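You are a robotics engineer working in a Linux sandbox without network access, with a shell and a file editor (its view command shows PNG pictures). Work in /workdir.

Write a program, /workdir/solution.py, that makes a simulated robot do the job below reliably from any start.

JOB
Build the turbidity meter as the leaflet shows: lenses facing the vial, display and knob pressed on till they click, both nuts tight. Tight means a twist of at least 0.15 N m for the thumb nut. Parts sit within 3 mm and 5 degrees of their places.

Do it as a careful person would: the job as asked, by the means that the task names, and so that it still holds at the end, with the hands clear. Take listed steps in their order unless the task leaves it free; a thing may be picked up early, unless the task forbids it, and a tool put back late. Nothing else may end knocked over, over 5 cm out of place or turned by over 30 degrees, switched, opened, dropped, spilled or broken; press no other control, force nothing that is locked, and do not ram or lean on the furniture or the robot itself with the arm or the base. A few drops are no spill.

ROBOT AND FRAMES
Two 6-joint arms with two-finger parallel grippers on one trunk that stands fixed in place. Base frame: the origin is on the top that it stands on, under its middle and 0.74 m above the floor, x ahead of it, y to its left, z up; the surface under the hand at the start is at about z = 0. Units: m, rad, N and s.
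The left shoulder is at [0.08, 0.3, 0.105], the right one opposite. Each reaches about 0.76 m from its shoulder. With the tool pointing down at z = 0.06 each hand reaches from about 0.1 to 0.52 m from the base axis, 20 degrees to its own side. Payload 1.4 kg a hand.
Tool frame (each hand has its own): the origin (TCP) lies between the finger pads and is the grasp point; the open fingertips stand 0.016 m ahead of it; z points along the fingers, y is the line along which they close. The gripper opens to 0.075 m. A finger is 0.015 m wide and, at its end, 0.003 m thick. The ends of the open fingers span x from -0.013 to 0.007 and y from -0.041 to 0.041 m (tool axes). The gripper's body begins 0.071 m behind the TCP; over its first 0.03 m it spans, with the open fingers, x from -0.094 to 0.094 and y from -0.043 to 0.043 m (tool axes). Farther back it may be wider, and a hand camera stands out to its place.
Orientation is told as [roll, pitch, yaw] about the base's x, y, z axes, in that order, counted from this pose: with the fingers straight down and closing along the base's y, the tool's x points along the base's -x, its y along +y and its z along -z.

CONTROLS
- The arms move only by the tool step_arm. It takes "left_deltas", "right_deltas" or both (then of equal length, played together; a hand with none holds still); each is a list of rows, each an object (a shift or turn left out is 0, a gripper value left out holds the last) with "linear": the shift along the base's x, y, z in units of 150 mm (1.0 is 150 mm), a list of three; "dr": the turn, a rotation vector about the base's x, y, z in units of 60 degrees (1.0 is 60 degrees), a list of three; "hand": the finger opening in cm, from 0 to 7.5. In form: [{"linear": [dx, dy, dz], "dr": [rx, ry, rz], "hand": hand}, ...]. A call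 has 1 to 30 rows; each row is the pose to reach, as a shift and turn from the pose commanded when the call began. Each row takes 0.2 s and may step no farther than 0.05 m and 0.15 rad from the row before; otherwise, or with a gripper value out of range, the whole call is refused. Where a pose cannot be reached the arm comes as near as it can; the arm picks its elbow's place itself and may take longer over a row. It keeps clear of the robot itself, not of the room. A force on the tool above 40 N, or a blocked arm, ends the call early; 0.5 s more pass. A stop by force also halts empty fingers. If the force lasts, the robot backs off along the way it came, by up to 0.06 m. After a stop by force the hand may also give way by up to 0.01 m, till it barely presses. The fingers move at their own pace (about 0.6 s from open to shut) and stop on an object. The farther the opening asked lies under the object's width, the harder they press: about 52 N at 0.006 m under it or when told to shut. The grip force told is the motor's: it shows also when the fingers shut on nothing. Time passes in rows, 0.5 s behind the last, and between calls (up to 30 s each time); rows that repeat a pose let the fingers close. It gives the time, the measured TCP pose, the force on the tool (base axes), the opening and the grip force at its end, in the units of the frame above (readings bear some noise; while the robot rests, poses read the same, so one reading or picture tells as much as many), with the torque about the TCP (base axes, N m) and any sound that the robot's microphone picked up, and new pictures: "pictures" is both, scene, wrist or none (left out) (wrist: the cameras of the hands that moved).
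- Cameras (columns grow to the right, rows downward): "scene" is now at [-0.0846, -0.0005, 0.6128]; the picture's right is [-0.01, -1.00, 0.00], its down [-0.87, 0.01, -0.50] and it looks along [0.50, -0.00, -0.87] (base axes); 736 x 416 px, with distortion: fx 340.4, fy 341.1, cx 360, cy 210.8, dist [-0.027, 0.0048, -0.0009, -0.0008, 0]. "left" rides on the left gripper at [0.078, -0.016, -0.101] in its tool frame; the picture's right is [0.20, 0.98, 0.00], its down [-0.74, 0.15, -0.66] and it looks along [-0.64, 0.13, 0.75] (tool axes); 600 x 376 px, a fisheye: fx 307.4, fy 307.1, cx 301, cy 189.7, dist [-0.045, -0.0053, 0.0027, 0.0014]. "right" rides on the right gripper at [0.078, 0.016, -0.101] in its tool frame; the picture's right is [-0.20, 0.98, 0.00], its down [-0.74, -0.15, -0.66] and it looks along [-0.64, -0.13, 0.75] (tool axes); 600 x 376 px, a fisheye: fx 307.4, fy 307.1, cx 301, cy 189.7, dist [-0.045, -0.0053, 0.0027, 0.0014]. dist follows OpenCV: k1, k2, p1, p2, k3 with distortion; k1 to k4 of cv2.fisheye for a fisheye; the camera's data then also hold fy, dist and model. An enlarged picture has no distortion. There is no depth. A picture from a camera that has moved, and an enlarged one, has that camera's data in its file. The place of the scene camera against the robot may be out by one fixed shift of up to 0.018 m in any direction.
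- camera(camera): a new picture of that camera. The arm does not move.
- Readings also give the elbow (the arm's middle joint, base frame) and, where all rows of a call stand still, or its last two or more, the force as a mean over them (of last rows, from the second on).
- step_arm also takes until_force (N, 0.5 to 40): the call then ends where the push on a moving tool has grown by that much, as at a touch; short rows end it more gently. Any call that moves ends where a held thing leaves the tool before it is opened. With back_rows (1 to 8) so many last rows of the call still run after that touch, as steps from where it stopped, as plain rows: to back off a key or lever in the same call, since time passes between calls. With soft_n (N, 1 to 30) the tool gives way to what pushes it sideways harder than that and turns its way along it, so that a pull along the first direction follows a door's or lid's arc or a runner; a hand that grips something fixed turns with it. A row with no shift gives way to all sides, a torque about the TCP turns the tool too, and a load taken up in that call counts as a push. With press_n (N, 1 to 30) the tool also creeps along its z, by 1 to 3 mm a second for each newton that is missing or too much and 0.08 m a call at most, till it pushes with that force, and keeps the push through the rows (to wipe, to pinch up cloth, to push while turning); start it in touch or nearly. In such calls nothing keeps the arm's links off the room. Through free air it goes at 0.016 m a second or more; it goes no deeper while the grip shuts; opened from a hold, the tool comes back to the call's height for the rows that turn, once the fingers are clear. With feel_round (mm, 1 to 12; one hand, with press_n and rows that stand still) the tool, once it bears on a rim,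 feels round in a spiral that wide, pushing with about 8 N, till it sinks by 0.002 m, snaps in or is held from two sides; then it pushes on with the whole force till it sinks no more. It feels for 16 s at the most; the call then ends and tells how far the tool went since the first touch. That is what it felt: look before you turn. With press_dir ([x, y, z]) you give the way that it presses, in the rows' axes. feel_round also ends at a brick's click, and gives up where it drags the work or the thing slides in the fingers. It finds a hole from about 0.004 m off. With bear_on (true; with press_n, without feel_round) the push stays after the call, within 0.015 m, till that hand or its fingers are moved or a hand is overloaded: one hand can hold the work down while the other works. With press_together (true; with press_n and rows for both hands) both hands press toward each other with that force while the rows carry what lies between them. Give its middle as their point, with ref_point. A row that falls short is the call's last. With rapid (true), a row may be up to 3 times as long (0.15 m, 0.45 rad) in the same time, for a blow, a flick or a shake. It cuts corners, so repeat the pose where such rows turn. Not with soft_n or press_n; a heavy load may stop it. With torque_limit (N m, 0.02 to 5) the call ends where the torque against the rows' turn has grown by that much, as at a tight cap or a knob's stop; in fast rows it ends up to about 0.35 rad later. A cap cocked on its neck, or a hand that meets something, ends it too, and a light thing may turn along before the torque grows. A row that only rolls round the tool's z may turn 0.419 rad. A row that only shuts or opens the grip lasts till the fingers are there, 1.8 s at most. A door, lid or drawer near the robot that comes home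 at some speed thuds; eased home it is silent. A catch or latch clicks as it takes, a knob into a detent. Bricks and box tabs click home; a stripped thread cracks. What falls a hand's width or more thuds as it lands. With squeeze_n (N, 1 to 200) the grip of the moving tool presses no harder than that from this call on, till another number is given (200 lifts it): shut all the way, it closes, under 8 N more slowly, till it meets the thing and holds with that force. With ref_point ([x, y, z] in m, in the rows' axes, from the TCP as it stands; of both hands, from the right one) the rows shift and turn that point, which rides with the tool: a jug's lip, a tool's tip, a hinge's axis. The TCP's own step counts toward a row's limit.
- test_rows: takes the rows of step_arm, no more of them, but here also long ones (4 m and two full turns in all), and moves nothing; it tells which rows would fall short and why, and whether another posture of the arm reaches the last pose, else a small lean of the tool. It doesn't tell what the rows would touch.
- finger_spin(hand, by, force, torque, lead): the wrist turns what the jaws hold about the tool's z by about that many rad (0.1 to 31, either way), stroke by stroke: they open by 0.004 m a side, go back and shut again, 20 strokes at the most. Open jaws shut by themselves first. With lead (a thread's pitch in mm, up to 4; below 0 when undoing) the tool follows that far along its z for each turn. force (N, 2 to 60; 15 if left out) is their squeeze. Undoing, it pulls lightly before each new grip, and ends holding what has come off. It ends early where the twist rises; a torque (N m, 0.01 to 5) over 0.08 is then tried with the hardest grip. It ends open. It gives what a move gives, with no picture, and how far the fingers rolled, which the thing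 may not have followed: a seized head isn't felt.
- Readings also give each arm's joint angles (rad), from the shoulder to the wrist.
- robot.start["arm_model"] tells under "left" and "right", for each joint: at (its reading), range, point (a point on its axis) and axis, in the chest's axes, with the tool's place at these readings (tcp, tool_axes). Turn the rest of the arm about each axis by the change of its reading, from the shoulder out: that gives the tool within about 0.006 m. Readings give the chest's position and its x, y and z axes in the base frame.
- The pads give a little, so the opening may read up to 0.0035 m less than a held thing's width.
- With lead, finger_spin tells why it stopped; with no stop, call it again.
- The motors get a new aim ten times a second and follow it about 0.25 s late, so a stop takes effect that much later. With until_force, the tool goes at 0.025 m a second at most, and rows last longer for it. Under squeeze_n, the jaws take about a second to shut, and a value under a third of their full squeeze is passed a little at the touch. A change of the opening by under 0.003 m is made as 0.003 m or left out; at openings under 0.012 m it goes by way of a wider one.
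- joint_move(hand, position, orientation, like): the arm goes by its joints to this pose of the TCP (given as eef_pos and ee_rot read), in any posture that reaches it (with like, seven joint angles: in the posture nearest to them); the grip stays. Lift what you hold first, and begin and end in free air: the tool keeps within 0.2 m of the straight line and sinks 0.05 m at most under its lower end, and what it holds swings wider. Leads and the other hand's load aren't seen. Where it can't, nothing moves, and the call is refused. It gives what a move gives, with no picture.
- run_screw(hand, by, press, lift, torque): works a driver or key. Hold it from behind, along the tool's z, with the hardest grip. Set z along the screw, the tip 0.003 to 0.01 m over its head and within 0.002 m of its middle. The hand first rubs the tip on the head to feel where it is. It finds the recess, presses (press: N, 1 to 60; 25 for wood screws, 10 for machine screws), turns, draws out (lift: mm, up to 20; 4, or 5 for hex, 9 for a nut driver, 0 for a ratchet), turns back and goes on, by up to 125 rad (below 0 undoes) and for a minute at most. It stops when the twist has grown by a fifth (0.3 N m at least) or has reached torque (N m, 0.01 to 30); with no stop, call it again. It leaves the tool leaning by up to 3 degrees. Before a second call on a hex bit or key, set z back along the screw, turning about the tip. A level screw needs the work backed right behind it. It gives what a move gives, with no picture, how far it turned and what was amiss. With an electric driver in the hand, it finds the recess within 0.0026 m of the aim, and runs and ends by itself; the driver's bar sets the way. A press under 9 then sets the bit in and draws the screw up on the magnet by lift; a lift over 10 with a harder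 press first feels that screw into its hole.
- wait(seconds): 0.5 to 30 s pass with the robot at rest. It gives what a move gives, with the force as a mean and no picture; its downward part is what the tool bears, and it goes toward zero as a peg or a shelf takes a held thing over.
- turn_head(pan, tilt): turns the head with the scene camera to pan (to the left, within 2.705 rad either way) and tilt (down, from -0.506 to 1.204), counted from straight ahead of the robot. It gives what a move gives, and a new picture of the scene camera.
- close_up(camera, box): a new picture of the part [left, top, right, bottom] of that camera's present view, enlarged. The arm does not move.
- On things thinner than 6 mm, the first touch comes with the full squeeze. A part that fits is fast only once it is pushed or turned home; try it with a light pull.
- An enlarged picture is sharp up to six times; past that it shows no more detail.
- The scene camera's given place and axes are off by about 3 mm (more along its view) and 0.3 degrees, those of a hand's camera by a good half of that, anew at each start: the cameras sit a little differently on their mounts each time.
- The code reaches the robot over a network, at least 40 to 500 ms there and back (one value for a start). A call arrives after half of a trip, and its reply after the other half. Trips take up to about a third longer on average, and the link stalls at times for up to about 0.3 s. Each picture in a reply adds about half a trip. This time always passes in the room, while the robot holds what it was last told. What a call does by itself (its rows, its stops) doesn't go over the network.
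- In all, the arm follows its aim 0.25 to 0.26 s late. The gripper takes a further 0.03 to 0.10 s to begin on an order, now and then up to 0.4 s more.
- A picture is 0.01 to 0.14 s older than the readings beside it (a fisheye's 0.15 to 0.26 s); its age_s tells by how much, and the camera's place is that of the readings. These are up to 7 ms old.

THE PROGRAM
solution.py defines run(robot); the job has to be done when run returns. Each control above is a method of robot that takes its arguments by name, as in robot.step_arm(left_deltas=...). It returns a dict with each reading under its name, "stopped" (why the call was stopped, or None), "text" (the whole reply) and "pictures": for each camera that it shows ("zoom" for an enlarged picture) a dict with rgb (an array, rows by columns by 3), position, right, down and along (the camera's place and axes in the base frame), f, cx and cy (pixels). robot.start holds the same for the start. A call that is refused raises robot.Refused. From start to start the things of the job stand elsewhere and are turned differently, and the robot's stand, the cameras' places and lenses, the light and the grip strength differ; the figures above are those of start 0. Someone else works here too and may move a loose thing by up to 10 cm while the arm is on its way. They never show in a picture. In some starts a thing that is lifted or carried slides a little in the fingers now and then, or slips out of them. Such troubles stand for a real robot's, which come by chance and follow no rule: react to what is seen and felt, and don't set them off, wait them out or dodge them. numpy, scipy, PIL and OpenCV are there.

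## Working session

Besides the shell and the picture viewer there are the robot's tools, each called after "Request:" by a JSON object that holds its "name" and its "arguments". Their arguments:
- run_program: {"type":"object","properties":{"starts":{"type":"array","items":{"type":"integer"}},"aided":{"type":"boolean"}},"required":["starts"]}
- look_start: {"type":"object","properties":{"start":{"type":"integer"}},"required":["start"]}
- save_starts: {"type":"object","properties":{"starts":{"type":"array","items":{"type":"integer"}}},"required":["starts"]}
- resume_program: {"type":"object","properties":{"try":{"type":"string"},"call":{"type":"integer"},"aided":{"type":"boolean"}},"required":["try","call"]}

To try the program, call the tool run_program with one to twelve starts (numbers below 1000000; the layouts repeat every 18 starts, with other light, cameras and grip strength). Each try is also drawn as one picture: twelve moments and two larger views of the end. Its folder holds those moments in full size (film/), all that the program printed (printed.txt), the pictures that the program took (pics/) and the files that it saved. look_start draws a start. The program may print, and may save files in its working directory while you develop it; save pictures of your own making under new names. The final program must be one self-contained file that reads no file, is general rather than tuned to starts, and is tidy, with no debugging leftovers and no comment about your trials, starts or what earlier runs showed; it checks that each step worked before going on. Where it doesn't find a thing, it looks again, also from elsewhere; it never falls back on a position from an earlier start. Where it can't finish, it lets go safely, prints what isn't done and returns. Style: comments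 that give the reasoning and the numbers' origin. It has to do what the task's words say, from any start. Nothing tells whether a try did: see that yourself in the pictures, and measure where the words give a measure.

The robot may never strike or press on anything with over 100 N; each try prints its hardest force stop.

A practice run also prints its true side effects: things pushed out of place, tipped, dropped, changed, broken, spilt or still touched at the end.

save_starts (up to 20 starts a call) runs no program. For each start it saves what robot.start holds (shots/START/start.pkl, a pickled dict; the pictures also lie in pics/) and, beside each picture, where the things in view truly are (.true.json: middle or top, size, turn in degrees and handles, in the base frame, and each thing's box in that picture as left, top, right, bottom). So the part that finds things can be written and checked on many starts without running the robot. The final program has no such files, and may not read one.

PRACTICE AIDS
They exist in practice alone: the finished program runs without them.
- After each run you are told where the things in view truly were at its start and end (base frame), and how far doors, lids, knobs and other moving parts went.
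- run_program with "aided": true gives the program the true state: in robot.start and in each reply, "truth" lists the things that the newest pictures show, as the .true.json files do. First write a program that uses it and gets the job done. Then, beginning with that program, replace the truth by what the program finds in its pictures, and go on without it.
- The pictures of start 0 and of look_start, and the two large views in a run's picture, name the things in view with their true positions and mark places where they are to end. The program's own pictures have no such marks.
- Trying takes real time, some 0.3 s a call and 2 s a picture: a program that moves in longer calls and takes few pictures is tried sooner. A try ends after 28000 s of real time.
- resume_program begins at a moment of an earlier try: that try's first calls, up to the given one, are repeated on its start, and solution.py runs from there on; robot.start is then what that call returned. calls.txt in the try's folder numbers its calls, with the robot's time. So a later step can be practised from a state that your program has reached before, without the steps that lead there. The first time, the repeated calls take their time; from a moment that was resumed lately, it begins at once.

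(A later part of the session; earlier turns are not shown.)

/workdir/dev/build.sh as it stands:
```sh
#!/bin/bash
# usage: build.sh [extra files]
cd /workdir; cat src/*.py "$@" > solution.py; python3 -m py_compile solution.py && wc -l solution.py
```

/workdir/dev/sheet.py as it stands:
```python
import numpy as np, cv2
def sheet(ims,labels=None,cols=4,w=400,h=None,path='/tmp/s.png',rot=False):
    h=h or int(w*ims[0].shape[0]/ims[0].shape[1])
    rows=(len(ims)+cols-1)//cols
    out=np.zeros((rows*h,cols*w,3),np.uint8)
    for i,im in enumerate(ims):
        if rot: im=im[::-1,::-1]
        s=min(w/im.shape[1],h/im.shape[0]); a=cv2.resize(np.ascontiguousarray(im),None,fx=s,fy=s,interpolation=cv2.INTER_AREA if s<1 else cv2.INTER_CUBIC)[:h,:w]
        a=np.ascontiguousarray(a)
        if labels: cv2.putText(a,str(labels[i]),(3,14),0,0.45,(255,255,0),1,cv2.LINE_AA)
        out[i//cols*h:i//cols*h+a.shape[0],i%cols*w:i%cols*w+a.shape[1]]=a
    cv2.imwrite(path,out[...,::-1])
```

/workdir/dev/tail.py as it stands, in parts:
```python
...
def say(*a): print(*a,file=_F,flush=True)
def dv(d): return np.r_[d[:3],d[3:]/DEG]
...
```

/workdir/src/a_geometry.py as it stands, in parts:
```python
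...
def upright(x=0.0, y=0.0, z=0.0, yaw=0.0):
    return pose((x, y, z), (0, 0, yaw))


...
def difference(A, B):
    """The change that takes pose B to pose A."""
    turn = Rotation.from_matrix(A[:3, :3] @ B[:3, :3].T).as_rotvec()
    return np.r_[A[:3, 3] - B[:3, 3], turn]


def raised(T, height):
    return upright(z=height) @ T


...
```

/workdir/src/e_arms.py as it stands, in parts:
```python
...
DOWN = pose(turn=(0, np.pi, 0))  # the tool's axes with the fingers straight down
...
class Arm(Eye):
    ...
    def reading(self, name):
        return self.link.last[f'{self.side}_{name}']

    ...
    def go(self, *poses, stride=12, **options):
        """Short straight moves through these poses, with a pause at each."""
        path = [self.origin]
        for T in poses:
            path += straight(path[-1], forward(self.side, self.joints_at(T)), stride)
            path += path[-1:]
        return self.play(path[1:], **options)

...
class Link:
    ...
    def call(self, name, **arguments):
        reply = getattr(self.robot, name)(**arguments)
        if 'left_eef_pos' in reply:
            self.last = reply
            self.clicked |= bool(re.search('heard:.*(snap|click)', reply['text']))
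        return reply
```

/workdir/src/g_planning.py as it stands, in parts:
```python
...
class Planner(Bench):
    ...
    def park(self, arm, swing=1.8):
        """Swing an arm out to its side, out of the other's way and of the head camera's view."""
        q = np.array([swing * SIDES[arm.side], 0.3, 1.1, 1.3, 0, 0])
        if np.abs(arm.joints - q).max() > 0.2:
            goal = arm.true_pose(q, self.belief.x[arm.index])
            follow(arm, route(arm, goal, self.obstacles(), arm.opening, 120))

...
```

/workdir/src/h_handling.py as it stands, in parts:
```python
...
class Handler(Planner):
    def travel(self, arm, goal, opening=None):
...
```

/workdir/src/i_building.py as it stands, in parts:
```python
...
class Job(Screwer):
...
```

Request:
{"name": "run_program", "arguments": {"starts": [2,12,8,0], "aided": true}}

```text
start 2: the program ran to its end; ended at 1612 s after 705 calls; force stops 0; side effects: none; picture: runs/017_start2/film.png
truly, at the start (base frame, m): meter chassis middle [0.252, -0.018, 0.032], turned 22.0 degrees; optics block middle [0.173, 0.249, 0.01], turned 110.0 degrees; lamp card middle [0.36, 0.083, 0.017], turned -115.0 degrees; beam sensor card middle [0.333, 0.127, 0.017], turned -113.0 degrees; scatter sensor card middle [0.354, 0.217, 0.017], turned -108.0 degrees; main board middle [0.245, -0.477, 0.025], turned -4.0 degrees; battery pack middle [0.362, -0.189, 0.011], turned 2.0 degrees; meter cover middle [0.44, -0.002, 0.023], turned -97.0 degrees; measuring vial middle [0.178, 0.116, 0.031], turned -26.0 degrees; light hood middle [0.452, 0.206, 0.017], turned -105.0 degrees; display module middle [0.44, -0.267, 0.007], turned 66.0 degrees; thumb nut middle [0.227, -0.149, 0.009], turned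 134.0 degrees; thumb nut middle [0.46, -0.21, 0.009], turned -141.0 degrees; reading knob middle [0.271, -0.184, 0.009], turned 101.0 degrees; knurled rotor nut middle [0.37, -0.555, 0.007], turned 90.0 degrees; rotor plate middle [0.28, -0.57, 0.004], turned -95.0 degrees
truly, at the end (base frame, m): meter chassis middle [0.253, -0.018, 0.032], turned 23.0 degrees; main board middle [0.269, -0.011, 0.037], turned 22.0 degrees; meter cover middle [0.252, -0.018, 0.035], turned 23.0 degrees; light hood middle [0.211, -0.043, 0.068], turned -177.0 degrees; display module middle [0.26, -0.015, 0.04], turned 22.0 degrees; thumb nut middle [0.169, -0.053, 0.06], turned 77.0 degrees; thumb nut middle [0.337, 0.017, 0.06], turned 123.0 degrees; reading knob middle [0.287, -0.004, 0.061], turned 44.0 degrees; pump rotor middle [0.275, -0.66, 0.016], turned -84.0 degrees; rotor plate middle [0.28, -0.57, 0.004], turned -95.0 degrees; nylon roller middle [0.36, -0.68, 0.009], turned -90.0 degrees; nylon roller middle [0.36, -0.62, 0.009], turned -90.0 degrees; knurled rotor nut middle [0.37, -0.555, 0.007], turned 90.0 degrees
The meter is built.

start 12: the program ran to its end; ended at 1329 s after 761 calls; force stops 0; side effects: none; picture: runs/017_start12/film.png
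truly, at the start (base frame, m): meter chassis middle [0.238, 0.07, 0.032], turned 17.0 degrees; optics block middle [0.177, -0.053, 0.01], turned 169.0 degrees; lamp card middle [0.41, 0.003, 0.017], turned -113.0 degrees; beam sensor card middle [0.405, 0.108, 0.017], turned -107.0 degrees; scatter sensor card middle [0.287, 0.186, 0.017], turned -58.0 degrees; main board middle [0.214, -0.245, 0.025], turned 64.0 degrees; battery pack middle [0.266, -0.09, 0.011], turned -179.0 degrees; meter cover middle [0.378, -0.17, 0.023], turned -85.0 degrees; measuring vial middle [0.224, 0.209, 0.031], turned 8.0 degrees; light hood middle [0.286, 0.295, 0.017], turned 158.0 degrees; display module middle [0.272, -0.389, 0.007], turned 164.0 degrees; thumb nut middle [0.467, -0.261, 0.009], turned 15.0 degrees; thumb nut middle [0.518, -0.281, 0.009], turned -147.0 degrees; reading knob middle [0.075, -0.052, 0.009], turned -145.0 degrees; knurled rotor nut middle [0.37, -0.555, 0.007], turned 90.0 degrees; meter leaflet middle [0.568, 0.032, 0.133], turned -91.0 degrees
truly, at the end (base frame, m): meter chassis middle [0.238, 0.069, 0.032], turned 17.0 degrees; main board middle [0.256, 0.075, 0.037], turned 17.0 degrees; meter cover middle [0.238, 0.07, 0.035], turned 17.0 degrees; light hood middle [0.194, 0.05, 0.068], turned 54.0 degrees; display module middle [0.246, 0.072, 0.04], turned 17.0 degrees; thumb nut middle [0.151, 0.043, 0.06], turned 35.0 degrees; thumb nut middle [0.325, 0.095, 0.06], turned -130.0 degrees; reading knob middle [0.275, 0.08, 0.061], turned -89.0 degrees; pump rotor middle [0.275, -0.66, 0.016], turned -84.0 degrees; rotor plate middle [0.28, -0.57, 0.004], turned -95.0 degrees; nylon roller middle [0.36, -0.68, 0.009], turned -90.0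 degrees
cover: the cover is not where it was
nut: the nut is not tight
The meter is built.

start 8: the program ran to its end; ended at 1500 s after 818 calls; force stops 0; side effects: none; picture: runs/017_start8/film.png
truly, at the start (base frame, m): meter chassis middle [0.201, -0.05, 0.032], turned 162.0 degrees; optics block middle [0.267, 0.132, 0.01], turned 166.0 degrees; lamp card middle [0.475, 0.135, 0.017], turned -76.0 degrees; beam sensor card middle [0.377, 0.275, 0.017], turned -88.0 degrees; scatter sensor card middle [0.23, 0.192, 0.017], turned -56.0 degrees; main board middle [0.368, -0.294, 0.025], turned 154.0 degrees; battery pack middle [0.36, 0.147, 0.011], turned -64.0 degrees; meter cover middle [0.388, 0.006, 0.023], turned -100.0 degrees; measuring vial middle [0.292, 0.301, 0.031], turned -11.0 degrees; light hood middle [0.259, 0.378, 0.017], turned 137.0 degrees; display module middle [0.169, 0.076, 0.007], turned -9.0 degrees; thumb nut middle [0.283, 0.061, 0.009], turned 139.0 degrees; thumb nut middle [0.433, -0.147, 0.009], turned 131.0 degrees; reading knob middle [0.303, -0.171, 0.009], turned 5.0 degrees; knurled rotor nut middle [0.37, -0.455, 0.007], turned 90.0 degrees; rotor plate middle [0.28, -0.47, 0.004], turned -95.0 degrees
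truly, at the end (base frame, m): meter chassis middle [0.2, -0.048, 0.032], turned 161.0 degrees; main board middle [0.183, -0.043, 0.037], turned 162.0 degrees; meter cover middle [0.199, -0.048, 0.035], turned 161.0 degrees; light hood middle [0.247, -0.057, 0.068], turned -110.0 degrees; display module middle [0.192, -0.046, 0.04], turned 162.0 degrees; thumb nut middle [0.113, -0.019, 0.06], turned -179.0 degrees; thumb nut middle [0.286, -0.077, 0.06], turned -147.0 degrees; reading knob middle [0.164, -0.037, 0.061], turned 67.0 degrees; pump rotor middle [0.275, -0.56, 0.016], turned -84.0 degrees; rotor plate middle [0.28, -0.47, 0.004], turned -95.0 degrees; nylon roller middle [0.36, -0.58, 0.009], turned -90.0 degrees; nylon roller middle [0.36, -0.52, 0.009], turned -90.0 degrees
The meter is built.

start 0: the program ran to its end; ended at 1141 s after 569 calls; force stops 0; side effects: none; picture: runs/017_start0/film.png
truly, at the start (base frame, m): meter chassis middle [0.188, 0.105, 0.032], turned -23.0 degrees; optics block middle [0.297, 0.332, 0.01], turned 41.0 degrees; lamp card middle [0.328, 0.13, 0.017], turned -111.0 degrees; beam sensor card middle [0.388, 0.253, 0.017], turned -73.0 degrees; scatter sensor card middle [0.229, 0.201, 0.017], turned -61.0 degrees; main board middle [0.312, -0.271, 0.025], turned -172.0 degrees; battery pack middle [0.255, -0.147, 0.011], turned 31.0 degrees; meter cover middle [0.449, 0.11, 0.023], turned 83.0 degrees; measuring vial middle [0.183, 0.32, 0.031], turned -134.0 degrees; light hood middle [0.458, 0.287, 0.017], turned 70.0 degrees; display module middle [0.368, -0.024, 0.007], turned 88.0 degrees; thumb nut middle [0.314, -0.015, 0.009], turned 43.0 degrees; thumb nut middle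 [0.395, -0.331, 0.009], turned -11.0 degrees; reading knob middle [0.356, -0.199, 0.009], turned -177.0 degrees; knurled rotor nut middle [0.37, -0.455, 0.007], turned 90.0 degrees; rotor plate middle [0.28, -0.47, 0.004], turned -95.0 degrees
truly, at the end (base frame, m): meter chassis middle [0.188, 0.105, 0.032], turned -23.0 degrees; optics block middle [0.144, 0.124, 0.022], turned -23.0 degrees; lamp card middle [0.32, 0.106, 0.01], turned -111.0 degrees; beam sensor card middle [0.388, 0.253, 0.017], turned -73.0 degrees; scatter sensor card middle [0.229, 0.201, 0.017], turned -61.0 degrees; main board middle [0.312, -0.271, 0.025], turned -172.0 degrees; battery pack middle [0.255, -0.147, 0.011], turned 31.0 degrees; meter cover middle [0.449, 0.11, 0.023], turned 83.0 degrees; measuring vial middle [0.183, 0.32, 0.031], turned -134.0 degrees; light hood middle [0.458, 0.287, 0.017], turned 70.0 degrees; display module middle [0.368, -0.024, 0.007], turned 88.0 degrees; thumb nut middle [0.314, -0.015, 0.009], turned 43.0 degrees; thumb nut middle [0.395, -0.331, 0.009], turned -11.0 degrees; reading knob middle [0.356, -0.199, 0.009], turned -177.0 degrees; pump rotor middle [0.275, -0.56, 0.016], turned -84.0 degrees; rotor plate middle [0.28, -0.47, 0.004], turned -95.0 degrees
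lamp: the lamp is not where it was
lamp: the lamp is not where it was
lamp: the lamp is not where it was
lamp: the lamp is not where it was
lamp: the lamp is not where it was
lamp: the lamp is not where it was
lamp: the lamp is not where it was
lamp: the lamp is not where it was
lamp: the lamp is nowhere to be seen
lamp: the lamp is not where it was
Stopped: <run_path>.Trouble: the lamp could not be built in
Not built in: lamp, beam, scatter, battery, board, display, cover, nut, nut, vial, knob, hood.
```

```bash
cd /workdir; awk '/CHECKPOINT 1 /,/TROUBLE/' runs/017_start0/log.txt | cut -c1-190 | head -70
```

```text
CHECKPOINT 1 call 68
#73 t=137 step l n=30 [333.5 461.3 214.9] F [ 0.4 -0.6  0.3] Tz 0.01 w 52.3 0.2  
#74 t=141 step l n=19 [-26.4 681.4 223.9] F [ 0.2 -1.2 -1.2] Tz 0.02 w 52.3 0.0  
===== lamp right width 20 pitch 0 cost 2.7 
#76 t=149 step r n=30 [ 527.9 -238.   220.7] F [-2.9 -1.6 -2.2] Tz -0.02 w 32.0 0.3  
#77 t=153 step r n=19 [318.7 141.1  80.3] F [-2.2 -5.  -1.7] Tz 0.02 w 32.0 0.1  
   fit55 group q=0.52 n=151 d [ 3.33 -1.77  0.05 -0.12 -0.15  0.  ] sd [0.79 0.43 0.75 0.34 0.3  0.21] 0.2s
   fit56 lamp q=0.86 n=159 d [ 1.44 -1.33  4.71 -0.47 -0.11  0.18] sd [0.66 0.17 1.4  0.33 0.35 1.14] 0.1s
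   fit57 hood q=0.91 n=168 d [ 2.77 -1.67  0.58 -0.05  0.02 -0.04] sd [0.18 0.83 0.72 0.25 0.35 2.61] 0.0s
   fit58 beam q=0.63 n=242 d [-0.68  0.28 -0.84 -0.01 -0.27  0.12] sd [0.25 0.59 0.62 0.24 0.29 0.52] 0.0s
   fit59 scatter q=0.85 n=160 d [ 0.15  1.17 -1.68 -0.04 -0.3  -0.27] sd [0.47 0.2  0.43 0.22 0.24 0.49] 0.0s
   fit60 nut q=0.85 n=117 d [ 0.39  0.19 -1.05 -0.15  0.12 -0.08] sd [0.16 0.32 0.45 0.22 0.3  5.  ] 0.0s
#79 t=155 step r n=3 [324.5 151.9  57.4] F [0.7 1.4 0.2] Tz 0.03 w 32.0 0.0  
#80 t=156 step r n=3 [321.5 142.5  55.5] F [1.1 1.1 1.7] Tz 0.02 w 32.0 0.4  
#81 t=157 step r n=2 [319.7 137.8  53.9] F [0.8 2.  2. ] Tz 0.04 w 32.0 0.3  
   fit61 lamp q=0.26 n=159 d [-0.32  3.64 -0.17 -0.06  0.15 -0.55] sd [0.37 0.13 0.67 0.24 0.24 0.84] 0.0s
   fit62 lamp q=0.19 n=219 d [-1.53  2.48 -0.33 -0.13 -0.05  0.1 ] sd [0.41 0.15 0.68 0.24 0.25 0.86] 0.0s
   WAYS lamp 0.26 0.19
TROUBLE the lamp is not where it was
```

View /workdir/runs/017_start2/film.png

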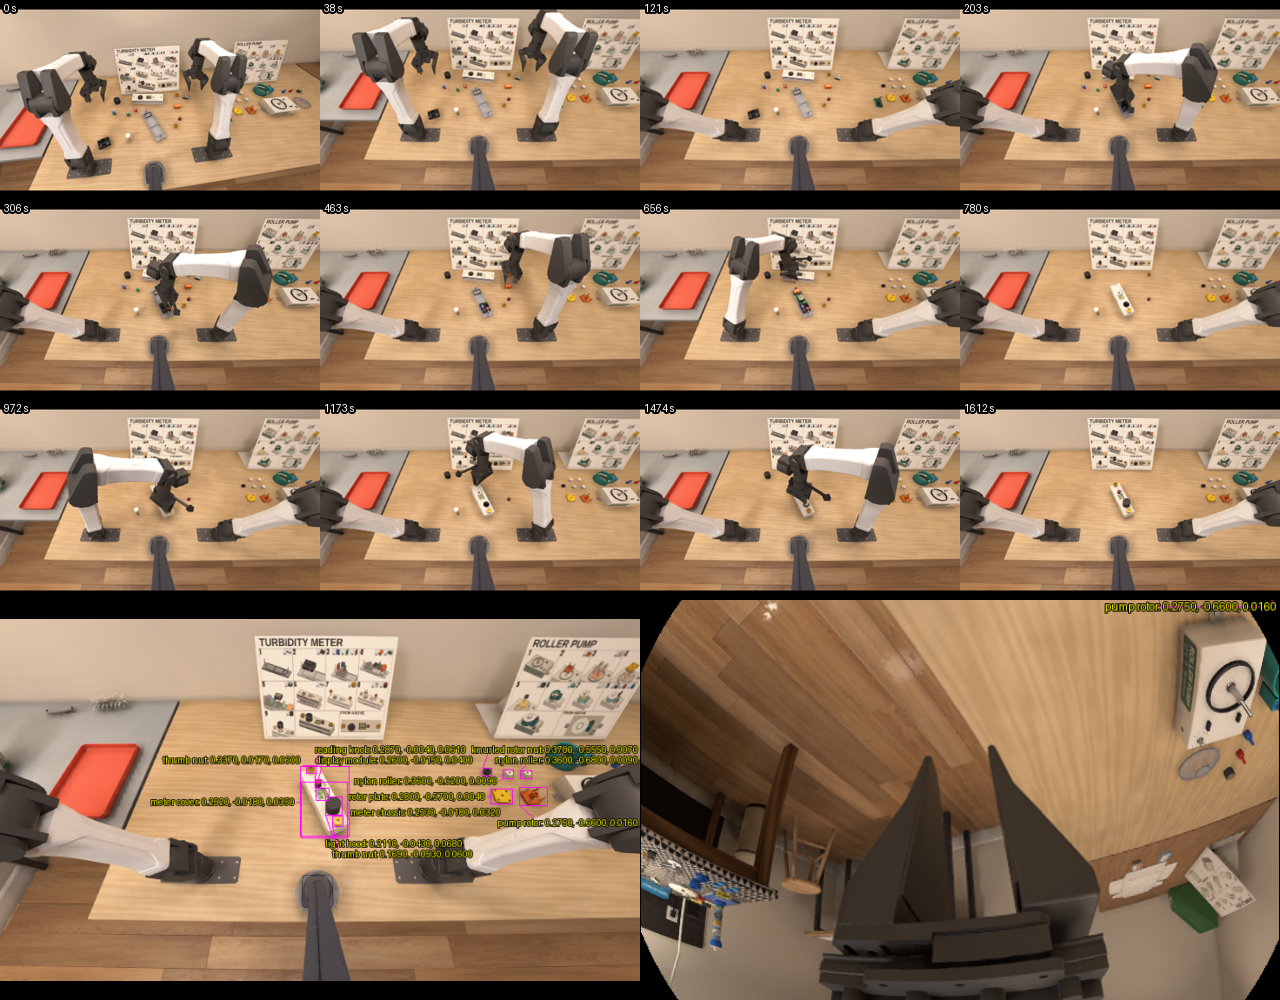

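```bash
cd /workdir; ls runs/017_start0/pics | sed -n 30,45p | tr '\n' ' '; sed -n 74,84p runs/017_start0/calls.txt | cut -c1-250; grep -E "FOUND|HEAD" runs/017_start0/log.txt | cut -c1-600; cat dev/show.py
```

```text
015_zoom.png 016_zoom.json 016_zoom.png 017_zoom.json 017_zoom.png 019_zoom.json 019_zoom.png 020_zoom.json 020_zoom.png 021_zoom.json 021_zoom.png 023_zoom.json 023_zoom.png 024_zoom.json 024_zoom.png 031_scene.json 74 141.4 s step_arm
75 141.6 s test_rows
76 148.6 s step_arm
77 153.0 s step_arm
78 153.1 s camera
79 154.8 s step_arm
80 156.0 s step_arm
81 157.0 s step_arm
82 157.1 s close_up
83 159.7 s step_arm
84 166.4 s step_arm
FOUND [('chassis', [187.4, 107.5, -23.1]), ('block', [295.1, 334.9, 41.5]), ('lamp', [327.2, 132.3, -110.9]), ('beam', [387.3, 255.1, -73.2]), ('scatter', [227.9, 203.2, -60.8]), ('battery', [255.3, -144.8, -148.8]), ('board', [313.4, -270.6, -172.0]), ('display', [367.5, -21.5, 87.7]), ('cover', [448.3, 112.7, 83.3]), ('nut', [394.5, -329.3, -0.1]), ('nut', [313.5, -13.1, -0.0]), ('vial', [181.6, 322.3, -3.0]), ('knob', [355.8, -197.0, 0.0]), ('hood', [456.0, 289.6, -0.0])]
HEAD [ 0.59 -4.71 -3.66  0.11  0.04 -0.12]
import sys,cv2,glob
sys.path.insert(0,'/workdir/dev')
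from sheet import sheet
# usage: show.py cols width run:num,num ...
cols,w=int(sys.argv[1]),int(sys.argv[2]); ims=[];lab=[]
for a in sys.argv[3:]:
    r,ns=a.split(':'); d=sorted(glob.glob(f'/workdir/runs/{r}'))[-1]
    for n in ns.split(','):
        f=f'{d}/fit{int(n):03d}.jpg' if n.isdigit() else sorted(glob.glob(f'{d}/{n}'))[-1]
        im=cv2.imread(f)
        if im is None: continue
        ims.append(im[...,::-1]); lab.append(r+':'+n)
sheet(ims,lab,cols=cols,w=w,h=int(w*max(i.shape[0]/i.shape[1] for i in ims).__format__('.2f').__float__()) if 0 else int(w*min(1,max(i.shape[0]/i.shape[1] for i in ims))))
```

```bash
cd /workdir; python3 dev/show.py 2 600 017_start0:pics/078_right.png,61; grep -E "^#(8[3-9]|9[0-9]) |CONFIRM lamp" runs/017_start0/log.txt | cut -c1-150 | head -20
```

```text
  CONFIRM lamp [325.11 137.89] -111 0.93 0.98 
#83 t=160 step r n=9 [316.6 126.7 129.7] F [0.6 1.7 0.5] Tz -0.05 w 32.0 0.1  
#84 t=166 step r n=30 [ 373.2 -594.1  217.7] F [ 3.6 -2.5  3.1] Tz 0.01 w 32.0 0.2  
#85 t=170 step r n=17 [ -30.6 -682.7  220.2] F [ 0.7  1.1 -1.8] Tz 0.0 w 32.0 0.0  
  CONFIRM lamp [319.29 115.67] 42 0.78 0.38 NO
  CONFIRM lamp [ 252.45 -563.11] 92 0.75 0.2 NO
  CONFIRM lamp [ 276.51 -559.51] 0 0.71 0.33 NO
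  CONFIRM lamp [ 363.09 -449.15] 56 0.48 None NO
#91 t=182 step l n=28 [452.  301.  220.5] F [-1.   0.  -0.8] Tz -0.02 w 52.3 0.0  
#92 t=188 step r n=28 [ 452.4 -300.   227.2] F [-3.2 -0.2 -2.3] Tz -0.02 w 32.0 0.0  
  CONFIRM lamp [319.29 115.67] 42 0.78 0.38 NO
  CONFIRM lamp [ 252.16 -561.81] 92 0.76 0.25 NO
  CONFIRM lamp [ 363.09 -449.15] 56 0.49 None NO
#97 t=199 step r n=28 [ -27.4 -679.5  218.9] F [ 0.1 -1.5  1.4] Tz 0.0 w 32.0 0.1  
#98 t=203 step l n=15 [329.6  77.4 130.6] F [-2.9  1.8 -1. ] Tz -0.03 w 74.9 0.1  
  CONFIRM lamp [322.8  112.06] 99 0.78 0.2 NO
  CONFIRM lamp [484.09  65.49] 99 0.56 0.42 NO
  CONFIRM lamp [489.89 136.12] 85 0.56 0.0 NO
  CONFIRM lamp [532.39 136.41] 85 0.56 0.91 NO
  CONFIRM lamp [310.55 103.52] 120 0.67 0.2 NOTraceback (most recent call last):
  File "/workdir/dev/show.py", line 9, in <module>
    f=f'{d}/fit{int(n):03d}.jpg' if n.isdigit() else sorted(glob.glob(f'{d}/{n}'))[-1]
                                                     ~~~~~~~~~~~~~~~~~~~~~~~~~~~~~^^^^
IndexError: list index out of range
```

View /tmp/s.png

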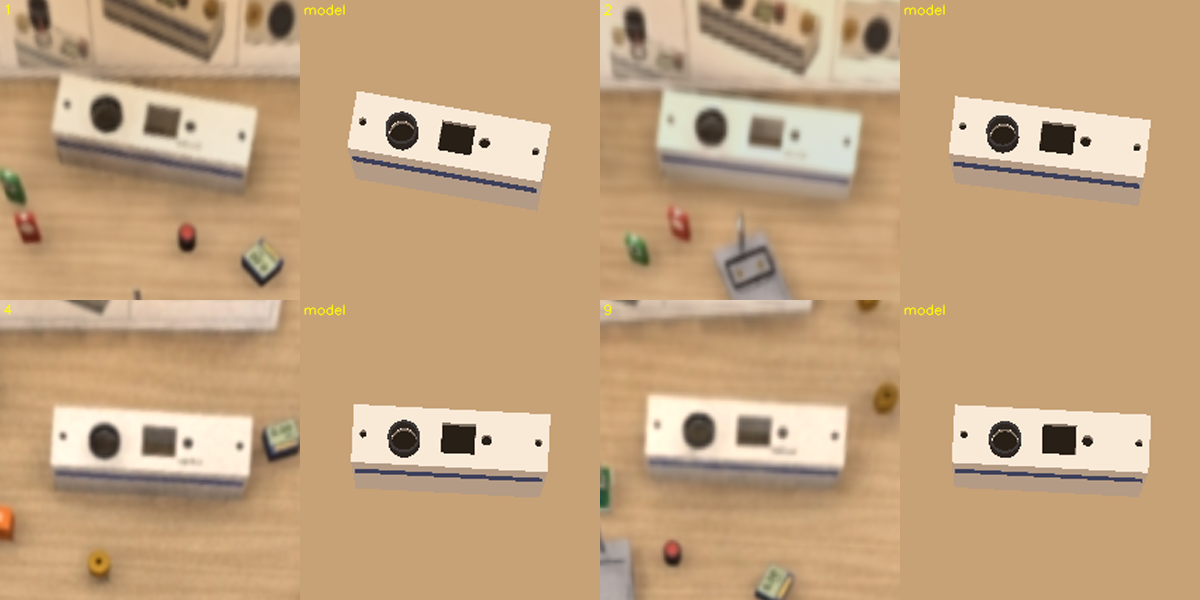

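```bash
cd /workdir; ls runs/017_start0/pics | grep png | sed -n 26,42p | tr '\n' ' '; ls runs/017_start0/film
```

```text
043_right.png 047_scene.png 053_left.png 057_zoom.png 062_zoom.png 067_zoom.png 069_left.png 070_zoom.png 073_left.png 074_zoom.png 081_left.png 082_zoom.png 083_scene.png 096_right.png 101_zoom.png 106_scene.png 107_zoom.png 00_0s.png
01_40s.png
02_112s.png
03_170s.png
04_269s.png
05_384s.png
06_535s.png
07_647s.png
08_759s.png
09_887s.png
10_1050s.png
11_1141s.png
```

```bash
cd /workdir; python3 dev/show.py 2 600 017_start0:pics/096_right.png,61,pics/083_scene.png,pics/107_zoom.png
```

```text
(no output)
```

View /tmp/s.png

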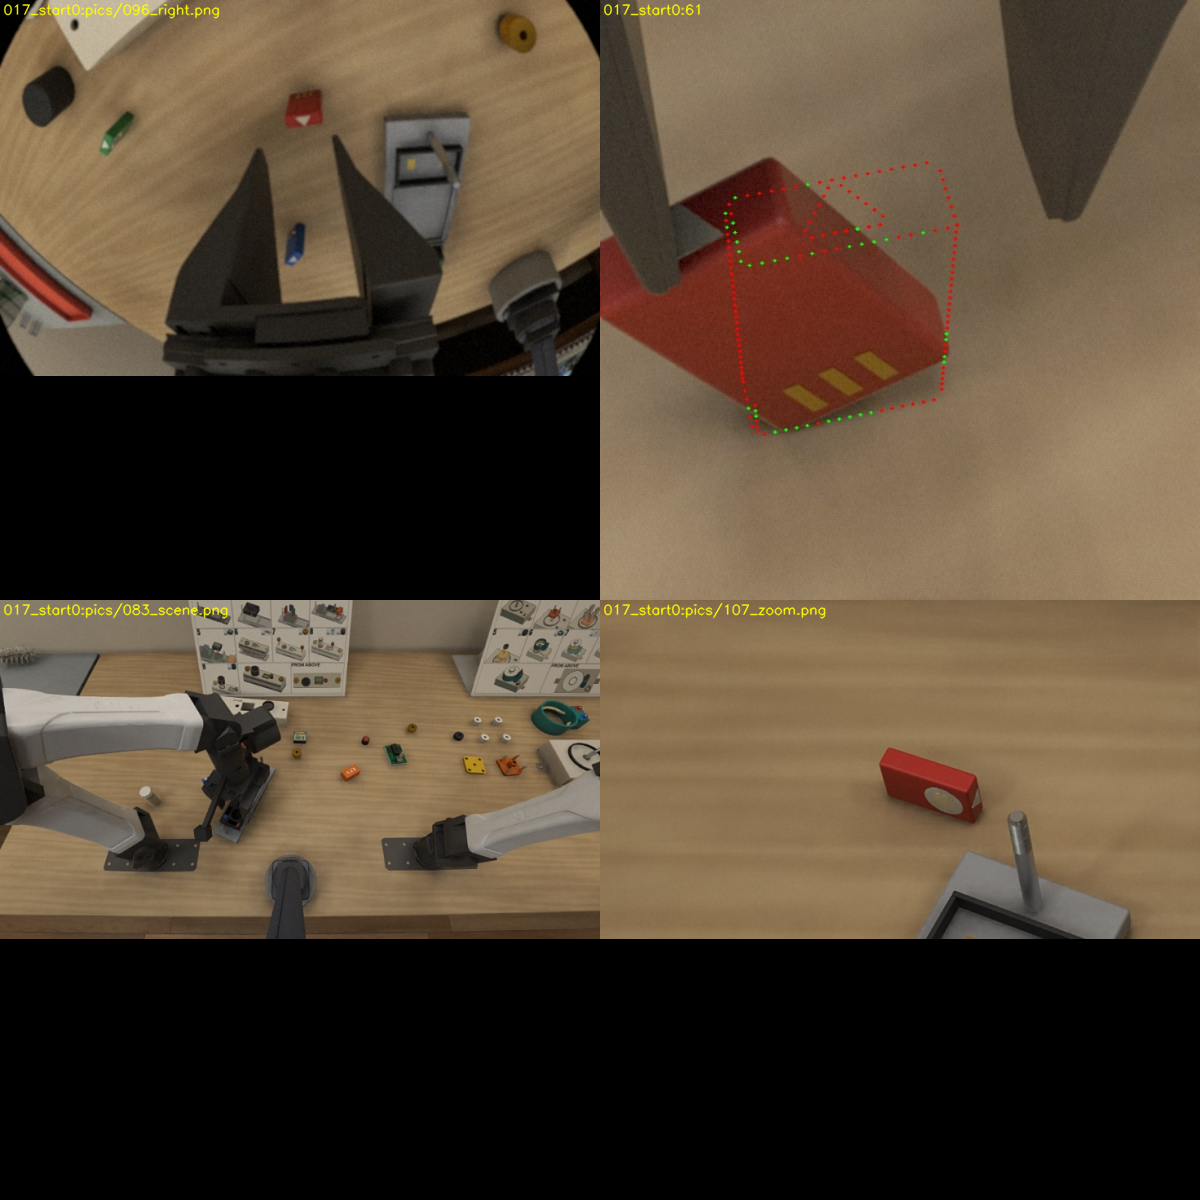

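```bash
cd /workdir; cat > dev/e9.py <<'E'
def run(robot):
    job=Job(robot)
    for arm,goal in ((job.arms[1],upright(320,130,100,0.3)@DOWN),(job.arms[0],upright(250,0,100,-0.5)@DOWN),(job.arms[1],upright(300,-200,100,0.9)@DOWN),(job.arms[1],upright(250,50,100,1.2)@DOWN)):
        job.park(arm); job.travel(arm,goal)
        say('AFTER',dv(difference(arm.tool,goal)))
        for i in range(3):
            job.link.call('wait',seconds=0.5); say('  WAIT',dv(difference(arm.tool,goal)),arm.reading('wrist_force'))
        for i in range(3):
            arm.go(raised(goal,-15)); say('  GO',dv(difference(arm.tool,raised(goal,-15))))
        job.park(arm); job.travel(arm,goal)
        say('AFTER',dv(difference(arm.tool,goal)))
        for i in range(3):
            arm.go(raised(goal,-15)); say('  GO',dv(difference(arm.tool,raised(goal,-15))))
E
dev/build.sh dev/tail.py dev/e9.py
```

```text
2057 solution.py
```

Request:
{"name": "run_program", "arguments": {"starts": [0,2], "aided": true}}

```text
start 0: the program ran to its end; ended at 201 s after 72 calls; force stops 0; side effects: none; picture: runs/018_start0/film.png
truly, at the start (base frame, m): meter chassis middle [0.188, 0.105, 0.032], turned -23.0 degrees; optics block middle [0.297, 0.332, 0.01], turned 41.0 degrees; lamp card middle [0.328, 0.13, 0.017], turned -111.0 degrees; beam sensor card middle [0.388, 0.253, 0.017], turned -73.0 degrees; scatter sensor card middle [0.229, 0.201, 0.017], turned -61.0 degrees; main board middle [0.312, -0.271, 0.025], turned -172.0 degrees; battery pack middle [0.255, -0.147, 0.011], turned 31.0 degrees; meter cover middle [0.449, 0.11, 0.023], turned 83.0 degrees; measuring vial middle [0.183, 0.32, 0.031], turned -134.0 degrees; light hood middle [0.458,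 0.287, 0.017], turned 70.0 degrees; display module middle [0.368, -0.024, 0.007], turned 88.0 degrees; thumb nut middle [0.314, -0.015, 0.009], turned 43.0 degrees; thumb nut middle [0.395, -0.331, 0.009], turned -11.0 degrees; reading knob middle [0.356, -0.199, 0.009], turned -177.0 degrees; knurled rotor nut middle [0.37, -0.455, 0.007], turned 90.0 degrees; rotor plate middle [0.28, -0.47, 0.004], turned -95.0 degrees
truly, at the end (base frame, m): meter chassis middle [0.188, 0.105, 0.032], turned -23.0 degrees; optics block middle [0.297, 0.332, 0.01], turned 41.0 degrees; lamp card middle [0.328, 0.13, 0.017], turned -111.0 degrees; beam sensor card middle [0.388, 0.253, 0.017], turned -73.0 degrees; scatter sensor card middle [0.229, 0.201, 0.017], turned -61.0 degrees; battery pack middle [0.255, -0.147, 0.011], turned 31.0 degrees; meter cover middle [0.449, 0.11, 0.023], turned 83.0 degrees; measuring vial middle [0.183, 0.32, 0.031], turned -134.0 degrees; light hood middle [0.458, 0.287, 0.017], turned 70.0 degrees; display module middle [0.368, -0.024, 0.007], turned 88.0 degrees; thumb nut middle [0.314, -0.015, 0.009], turned 43.0 degrees; reading knob middle [0.356, -0.199, 0.009], turned -177.0 degrees; meter leaflet middle [0.619, 0.05, 0.133], turned -90.0 degrees

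start 2: the program ran to its end; ended at 238 s after 73 calls; force stops 0; side effects: none; picture: runs/018_start2/film.png
truly, at the start (base frame, m): meter chassis middle [0.252, -0.018, 0.032], turned 22.0 degrees; optics block middle [0.173, 0.249, 0.01], turned 110.0 degrees; lamp card middle [0.36, 0.083, 0.017], turned -115.0 degrees; beam sensor card middle [0.333, 0.127, 0.017], turned -113.0 degrees; scatter sensor card middle [0.354, 0.217, 0.017], turned -108.0 degrees; main board middle [0.245, -0.477, 0.025], turned -4.0 degrees; battery pack middle [0.362, -0.189, 0.011], turned 2.0 degrees; meter cover middle [0.44, -0.002, 0.023], turned -97.0 degrees; measuring vial middle [0.178, 0.116, 0.031], turned -26.0 degrees; light hood middle [0.452, 0.206, 0.017], turned -105.0 degrees; display module middle [0.44, -0.267, 0.007], turned 66.0 degrees; thumb nut middle [0.227, -0.149, 0.009], turned 134.0 degrees; thumb nut middle [0.46, -0.21, 0.009], turned -141.0 degrees; reading knob middle [0.271, -0.184, 0.009], turned 101.0 degrees; knurled rotor nut middle [0.37, -0.555, 0.007], turned 90.0 degrees; rotor plate middle [0.28, -0.57, 0.004], turned -95.0 degrees
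truly, at the end (base frame, m): meter chassis middle [0.252, -0.018, 0.032], turned 22.0 degrees; optics block middle [0.173, 0.249, 0.01], turned 110.0 degrees; lamp card middle [0.36, 0.083, 0.017], turned -115.0 degrees; beam sensor card middle [0.333, 0.127, 0.017], turned -113.0 degrees; scatter sensor card middle [0.354, 0.217, 0.017], turned -108.0 degrees; main board middle [0.245, -0.477, 0.025], turned -4.0 degrees; battery pack middle [0.362, -0.189, 0.011], turned 2.0 degrees; meter cover middle [0.44, -0.002, 0.023], turned -97.0 degrees; measuring vial middle [0.178, 0.116, 0.031], turned -26.0 degrees; light hood middle [0.452, 0.206, 0.017], turned -105.0 degrees; thumb nut middle [0.227, -0.149, 0.009], turned 134.0 degrees; thumb nut middle [0.46, -0.21, 0.009], turned -141.0 degrees; reading knob middle [0.271, -0.184, 0.009], turned 101.0 degrees; meter leaflet middle [0.611, -0.029, 0.133], turned -91.0 degrees
```

```bash
cd /workdir; for s in 0 2; do echo == $s; grep -E "AFTER|WAIT|GO" runs/018_start$s/log.txt | cut -c1-100; done
```

```text
== 0
AFTER [ 14.4    5.86 120.49  27.93 -17.7   -0.66]
  WAIT [ 15.2    5.34 119.4   27.85 -17.55  -0.71] [-0.1, -0.3, -1.3]
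  WAIT [ 15.2    5.35 119.51  27.85 -17.55  -0.71] [-0.6, 0.2, -0.7]
  WAIT [ 15.2    5.35 119.51  27.85 -17.55  -0.71] [0.0, 0.0, -0.6]
  GO [-12.6  -24.82   5.21   7.25  -4.17  -0.6 ]
  GO [-16.07 -26.85   1.39   6.35  -3.47  -0.29]
  GO [-13.97 -27.98  -1.48   6.    -3.54  -0.65]
AFTER [-10.67   2.55  -3.68  11.89  -6.05   0.09]
  GO [-15.55  -8.23   2.71   9.01  -4.67  -0.04]
  GO [-19.32 -13.11  -5.24   7.31  -3.68   0.19]
  GO [-20.52 -20.64  -8.47   5.86  -3.02  -0.16]
AFTER [ 1.07  1.01  2.04 -0.48 -0.09 -0.06]
  WAIT [ 1.18  1.91  1.46 -0.3   0.01  0.06] [0.0, -0.4, -0.3]
  WAIT [ 1.18  1.91  1.36 -0.3   0.01  0.06] [0.5, 0.4, 1.2]
  WAIT [ 1.18  1.91  1.36 -0.3   0.01  0.06] [-0.4, 0.7, -0.2]
  GO [-0.48  0.37  0.95 -0.04 -0.01 -0.06]
  GO [-0.36  0.18 -1.73  0.14  0.21 -0.05]
  GO [ 0.53 -0.71 -1.65  0.14 -0.04  0.35]
AFTER [-0.93 -2.42  6.08 -0.56 -0.5   0.11]
  GO [-0.08  0.19 -0.75 -0.05 -0.14  0.12]
  GO [-0.26  0.19 -2.04  0.16  0.01  0.17]
  GO [ 0.94  0.27 -1.22  0.12  0.3  -0.34]
AFTER [-0.24 -1.47  2.91 -0.01 -0.39  0.51]
  WAIT [-0.44 -1.67  3.01 -0.01 -0.39  0.51] [0.3, -0.1, -0.2]
  WAIT [-0.54 -1.67  3.01 -0.01 -0.39  0.51] [-0.2, 1.0, -0.1]
  WAIT [-0.54 -1.67  3.01 -0.01 -0.39  0.51] [0.0, 0.0, 0.1]
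  GO [-0.72 -0.75 -0.42 -0.13 -0.01  0.11]
  GO [-1.01 -0.45 -1.11 -0.23  0.14  0.11]
  GO [-0.31 -0.24 -1.01  0.    0.25 -0.  ]
AFTER [ 0.74  1.32  3.58  0.32 -0.79  0.34]
  GO [ 0.1   1.35 -0.01 -0.32  0.21  0.23]
  GO [-1.1  -0.94 -2.89 -0.14  0.44  0.11]
  GO [-0.62 -0.05 -1.22  0.02  0.09 -0.06]
AFTER [-0.11  3.16 -0.48  0.15 -0.22  0.23]
  WAIT [ 0.18  3.16 -0.39  0.3  -0.16  0.23] [-0.5, -0.6, -0.8]
  WAIT [ 0.18  3.16 -0.39  0.3  -0.16  0.23] [-0.6, -1.6, -0.7]
  WAIT [ 0.18  3.16 -0.39  0.3  -0.16  0.23] [-1.7, -1.8, 0.0]
  GO [-1.66 -1.43 -1.91 -0.77  0.38  0.11]
  GO [ 0.12  0.34 -1.57 -0.03  0.1   0.06]
  GO [ 0.61  0.96  0.51  0.2  -0.11  0.06]
AFTER [ 0.3   3.09 -0.36 -0.01  0.15  0.63]
  GO [-0.05 -0.96 -5.01 -0.71  0.54  0.11]
  GO [-0.88  0.46 -0.37 -0.12  0.01 -0.06]
  GO [ 0.89 -0.95  1.31  0.41 -0.2  -0.34]
== 2
AFTER [  8.57  37.71  62.08  25.78 -14.36   0.66]
  WAIT [  8.57  37.72  62.3   25.8  -14.33   0.78] [-0.4, -0.8, -1.5]
  WAIT [  8.57  37.72  62.19  25.8  -14.33   0.78] [0.2, -0.2, -2.5]
  WAIT [  8.57  37.72  62.19  25.8  -14.33   0.78] [-0.2, -0.5, -1.6]
  GO [-5.28 12.29 35.68 16.79 -8.92  0.4 ]
  GO [-13.88  -2.68  23.97  13.03  -6.96   0.12]
  GO [-17.15 -11.56  14.23  10.58  -5.63  -0.07]
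AFTER [ 22.17  35.88   4.84  20.39 -12.21   0.2 ]
  GO [ 20.19  31.99  11.9   18.62 -11.76   0.09]
  GO [ 7.7  14.17  2.84 14.38 -8.93  0.11]
  GO [-0.07  0.17 -7.35 10.96 -6.74  0.04]
AFTER [-0.64  0.71  3.09 -0.46 -0.3   0.17]
  WAIT [-0.53  1.01  2.5  -0.33 -0.3   0.17] [0.2, -0.8, -0.1]
  WAIT [-0.53  1.11  2.5  -0.33 -0.3   0.17] [0.0, -1.4, -0.4]
  WAIT [-0.53  1.11  2.4  -0.28 -0.2   0.17] [-0.3, 0.6, 0.2]
  GO [-0.68  0.36  1.63  0.06  0.06  0.12]
  GO [ 0.22 -0.22 -0.28  0.01 -0.04  0.23]
  GO [-0.17  0.01 -2.48  0.01 -0.04 -0.06]
AFTER [-0.33  0.81  2.4  -0.28 -0.21  0.34]
  GO [-0.28 -0.61 -0.39 -0.09 -0.11  0.06]
  GO [-0.16  0.46 -0.55  0.4   0.2  -0.05]
  GO [ 0.63 -0.51 -1.87  0.07  0.19 -0.05]
AFTER [-0.3   0.83  3.27  0.15 -0.37  0.11]
  WAIT [-0.6   0.73  3.27  0.06 -0.3   0.23] [1.0, 0.5, 0.4]
  WAIT [-0.6   0.73  3.27  0.06 -0.3   0.23] [0.6, 0.6, 0.4]
  WAIT [-0.6   0.63  3.17  0.06 -0.3   0.23] [0.3, -0.1, 0.2]
  GO [ 0.13  0.66 -0.16 -0.14  0.07  0.11]
  GO [-0.27 -0.04 -0.65 -0.16  0.23  0.23]
  GO [-0.37 -0.24 -1.34 -0.08  0.32 -0.  ]
AFTER [-0.1   2.11  2.46  0.02 -0.63  0.46]
  GO [ 0.13 -0.33 -0.24 -0.25  0.3   0.46]
  GO [ 0.33 -0.33 -1.64 -0.01  0.41 -0.  ]
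  GO [ 0.33  0.16 -1.35 -0.06  0.16 -0.35]
AFTER [-1.9   5.22 -0.11  1.21 -0.33  0.07]
  WAIT [-1.61  5.03  0.09  1.21 -0.33  0.07] [-0.2, -1.0, 0.4]
  WAIT [-1.61  5.13  0.09  1.21 -0.33  0.07] [-0.9, -1.5, -1.3]
  WAIT [-1.61  5.13  0.09  1.21 -0.33  0.07] [-0.6, -1.3, 0.0]
  GO [-3.03 -6.76  0.95 -1.64  0.78 -0.07]
  GO [ 0.35 -0.54 -1.29 -0.27 -0.06 -0.06]
  GO [-0.14 -0.14 -1.29 -0.27 -0.06 -0.06]
AFTER [-4.85 11.69 -5.28  0.95 -0.35  0.75]
  GO [-4.89 -8.75 -1.87 -2.62  1.53 -0.09]
  GO [-1.34 -5.    0.3  -1.07  0.38 -0.18]
  GO [ 0.64 -1.23  0.71 -0.15 -0.23 -0.06]
```

```bash
cd /workdir; sed -n 1,22p runs/018_start0/log.txt | cut -c1-420; tail -12 runs/018_start2/log.txt | cut -c1-300
```

```text
#2 t=8 step r n=30 [ -28.4 -683.1  221.2] F [ 1.2  1.5 -0.6] Tz -0.01 w 74.9 0.0  
#3 t=9 step r n=1 [ -28.8 -681.1  221.5] F [ 0.  -1.8  0.4] Tz 0.04 w 74.9 0.0  
#4 t=15 step l n=30 [ -2.4 685.7 218.5] F [-0.3 -1.6 -3.2] Tz 0.03 w 74.9 0.0  
#5 t=16 step l n=2 [-29.9 681.9 221.3] F [0.4 0.3 0.3] Tz 0.02 w 74.9 0.1  
#6 t=23 step r n=30 [ 522.8 -182.8  218.3] F [-4.6 -0.9 -2.2] Tz 0.03 w 74.9 0.0  
#7 t=26 step r n=16 [333.9 135.4 224.9] F [1.8 2.5 0.4] Tz 0.0 w 74.9 0.0  
      TEXT right hand out of reach, approached as far as the arm can: row 11 (row 11: joint 4 at its end (1 is at the shoulder); short by 0.012 m and 0.017 rad)
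      KEYS {'right hand out of reach, approached as far as the arm can': 'row 11 (row 11: joint 4 at its end (1 is at the shoulder); short by 0.012 m and 0.017 rad)'}
AFTER [ 14.4    5.86 120.49  27.93 -17.7   -0.66]
  WAIT [ 15.2    5.34 119.4   27.85 -17.55  -0.71] [-0.1, -0.3, -1.3]
  WAIT [ 15.2    5.35 119.51  27.85 -17.55  -0.71] [-0.6, 0.2, -0.7]
  WAIT [ 15.2    5.35 119.51  27.85 -17.55  -0.71] [0.0, 0.0, -0.6]
#11 t=32 step r n=15 [306.7 106.2  93.3] F [ 0.5  0.2 -0.3] Tz 0.02 w 74.9 0.2  
      TEXT right hand out of reach, approached as far as the arm can: row 12 (row 12: joint 4 at its end (1 is at the shoulder); short by 0.01 m and 0.052 rad)
      KEYS {'right hand out of reach, approached as far as the arm can': 'row 12 (row 12: joint 4 at its end (1 is at the shoulder); short by 0.01 m and 0.052 rad)'}
  GO [-12.6  -24.82   5.21   7.25  -4.17  -0.6 ]
#12 t=33 step r n=4 [303.2 104.2  89.4] F [-2.1 -5.2 -3. ] Tz -0.06 w 74.9 0.1  
      TEXT right hand out of reach, approached as far as the arm can: row 1 (row 1: joint 4 at its end (1 is at the shoulder); short by 0.004 m and 0.035 rad)
  GO [-16.07 -26.85   1.39   6.35  -3.47  -0.29]
#13 t=34 step r n=3 [305.3 103.1  86.5] F [2.7 5.4 0.6] Tz 0.04 w 74.9 0.1  
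      TEXT right hand out of reach, approached as far as the arm can: row 1 (row 1: joint 4 at its end (1 is at the shoulder); short by 0.007 m and 0.052 rad)
  GO [-13.97 -27.98  -1.48   6.    -3.54  -0.65]
  GO [-0.14 -0.14 -1.29 -0.27 -0.06 -0.06]
#67 t=216 step r n=30 [ 401.  -512.9  215.6] F [-2.   1.6 -1.3] Tz -0.05 w 75.0 0.0  
#68 t=221 step r n=19 [ -29.6 -683.3  224.3] F [-1.  -4.1  2.2] Tz 0.03 w 75.0 0.0  
#69 t=228 step r n=30 [ 463.2 -224.7  223.7] F [-3.  -0.9 -3.5] Tz -0.01 w 75.0 0.1  
#70 t=233 step r n=18 [244.3  62.8  97. ] F [-1.4 -3.5 -1.5] Tz -0.03 w 75.0 0.2  
AFTER [-4.85 11.69 -5.28  0.95 -0.35  0.75]
#71 t=235 step r n=3 [244.2  42.4  85. ] F [1.3 0.9 0.1] Tz 0.02 w 75.0 0.0  
  GO [-4.89 -8.75 -1.87 -2.62  1.53 -0.09]
#72 t=236 step r n=2 [247.8  46.2  87.3] F [ 1.   0.6 -0.8] Tz -0.01 w 75.0 0.1  
  GO [-1.34 -5.    0.3  -1.07  0.38 -0.18]
#73 t=238 step r n=2 [249.8  50.   87.8] F [ 0.3  0.  -0.7] Tz 0.0 w 75.0 0.0  
  GO [ 0.64 -1.23  0.71 -0.15 -0.23 -0.06]
```

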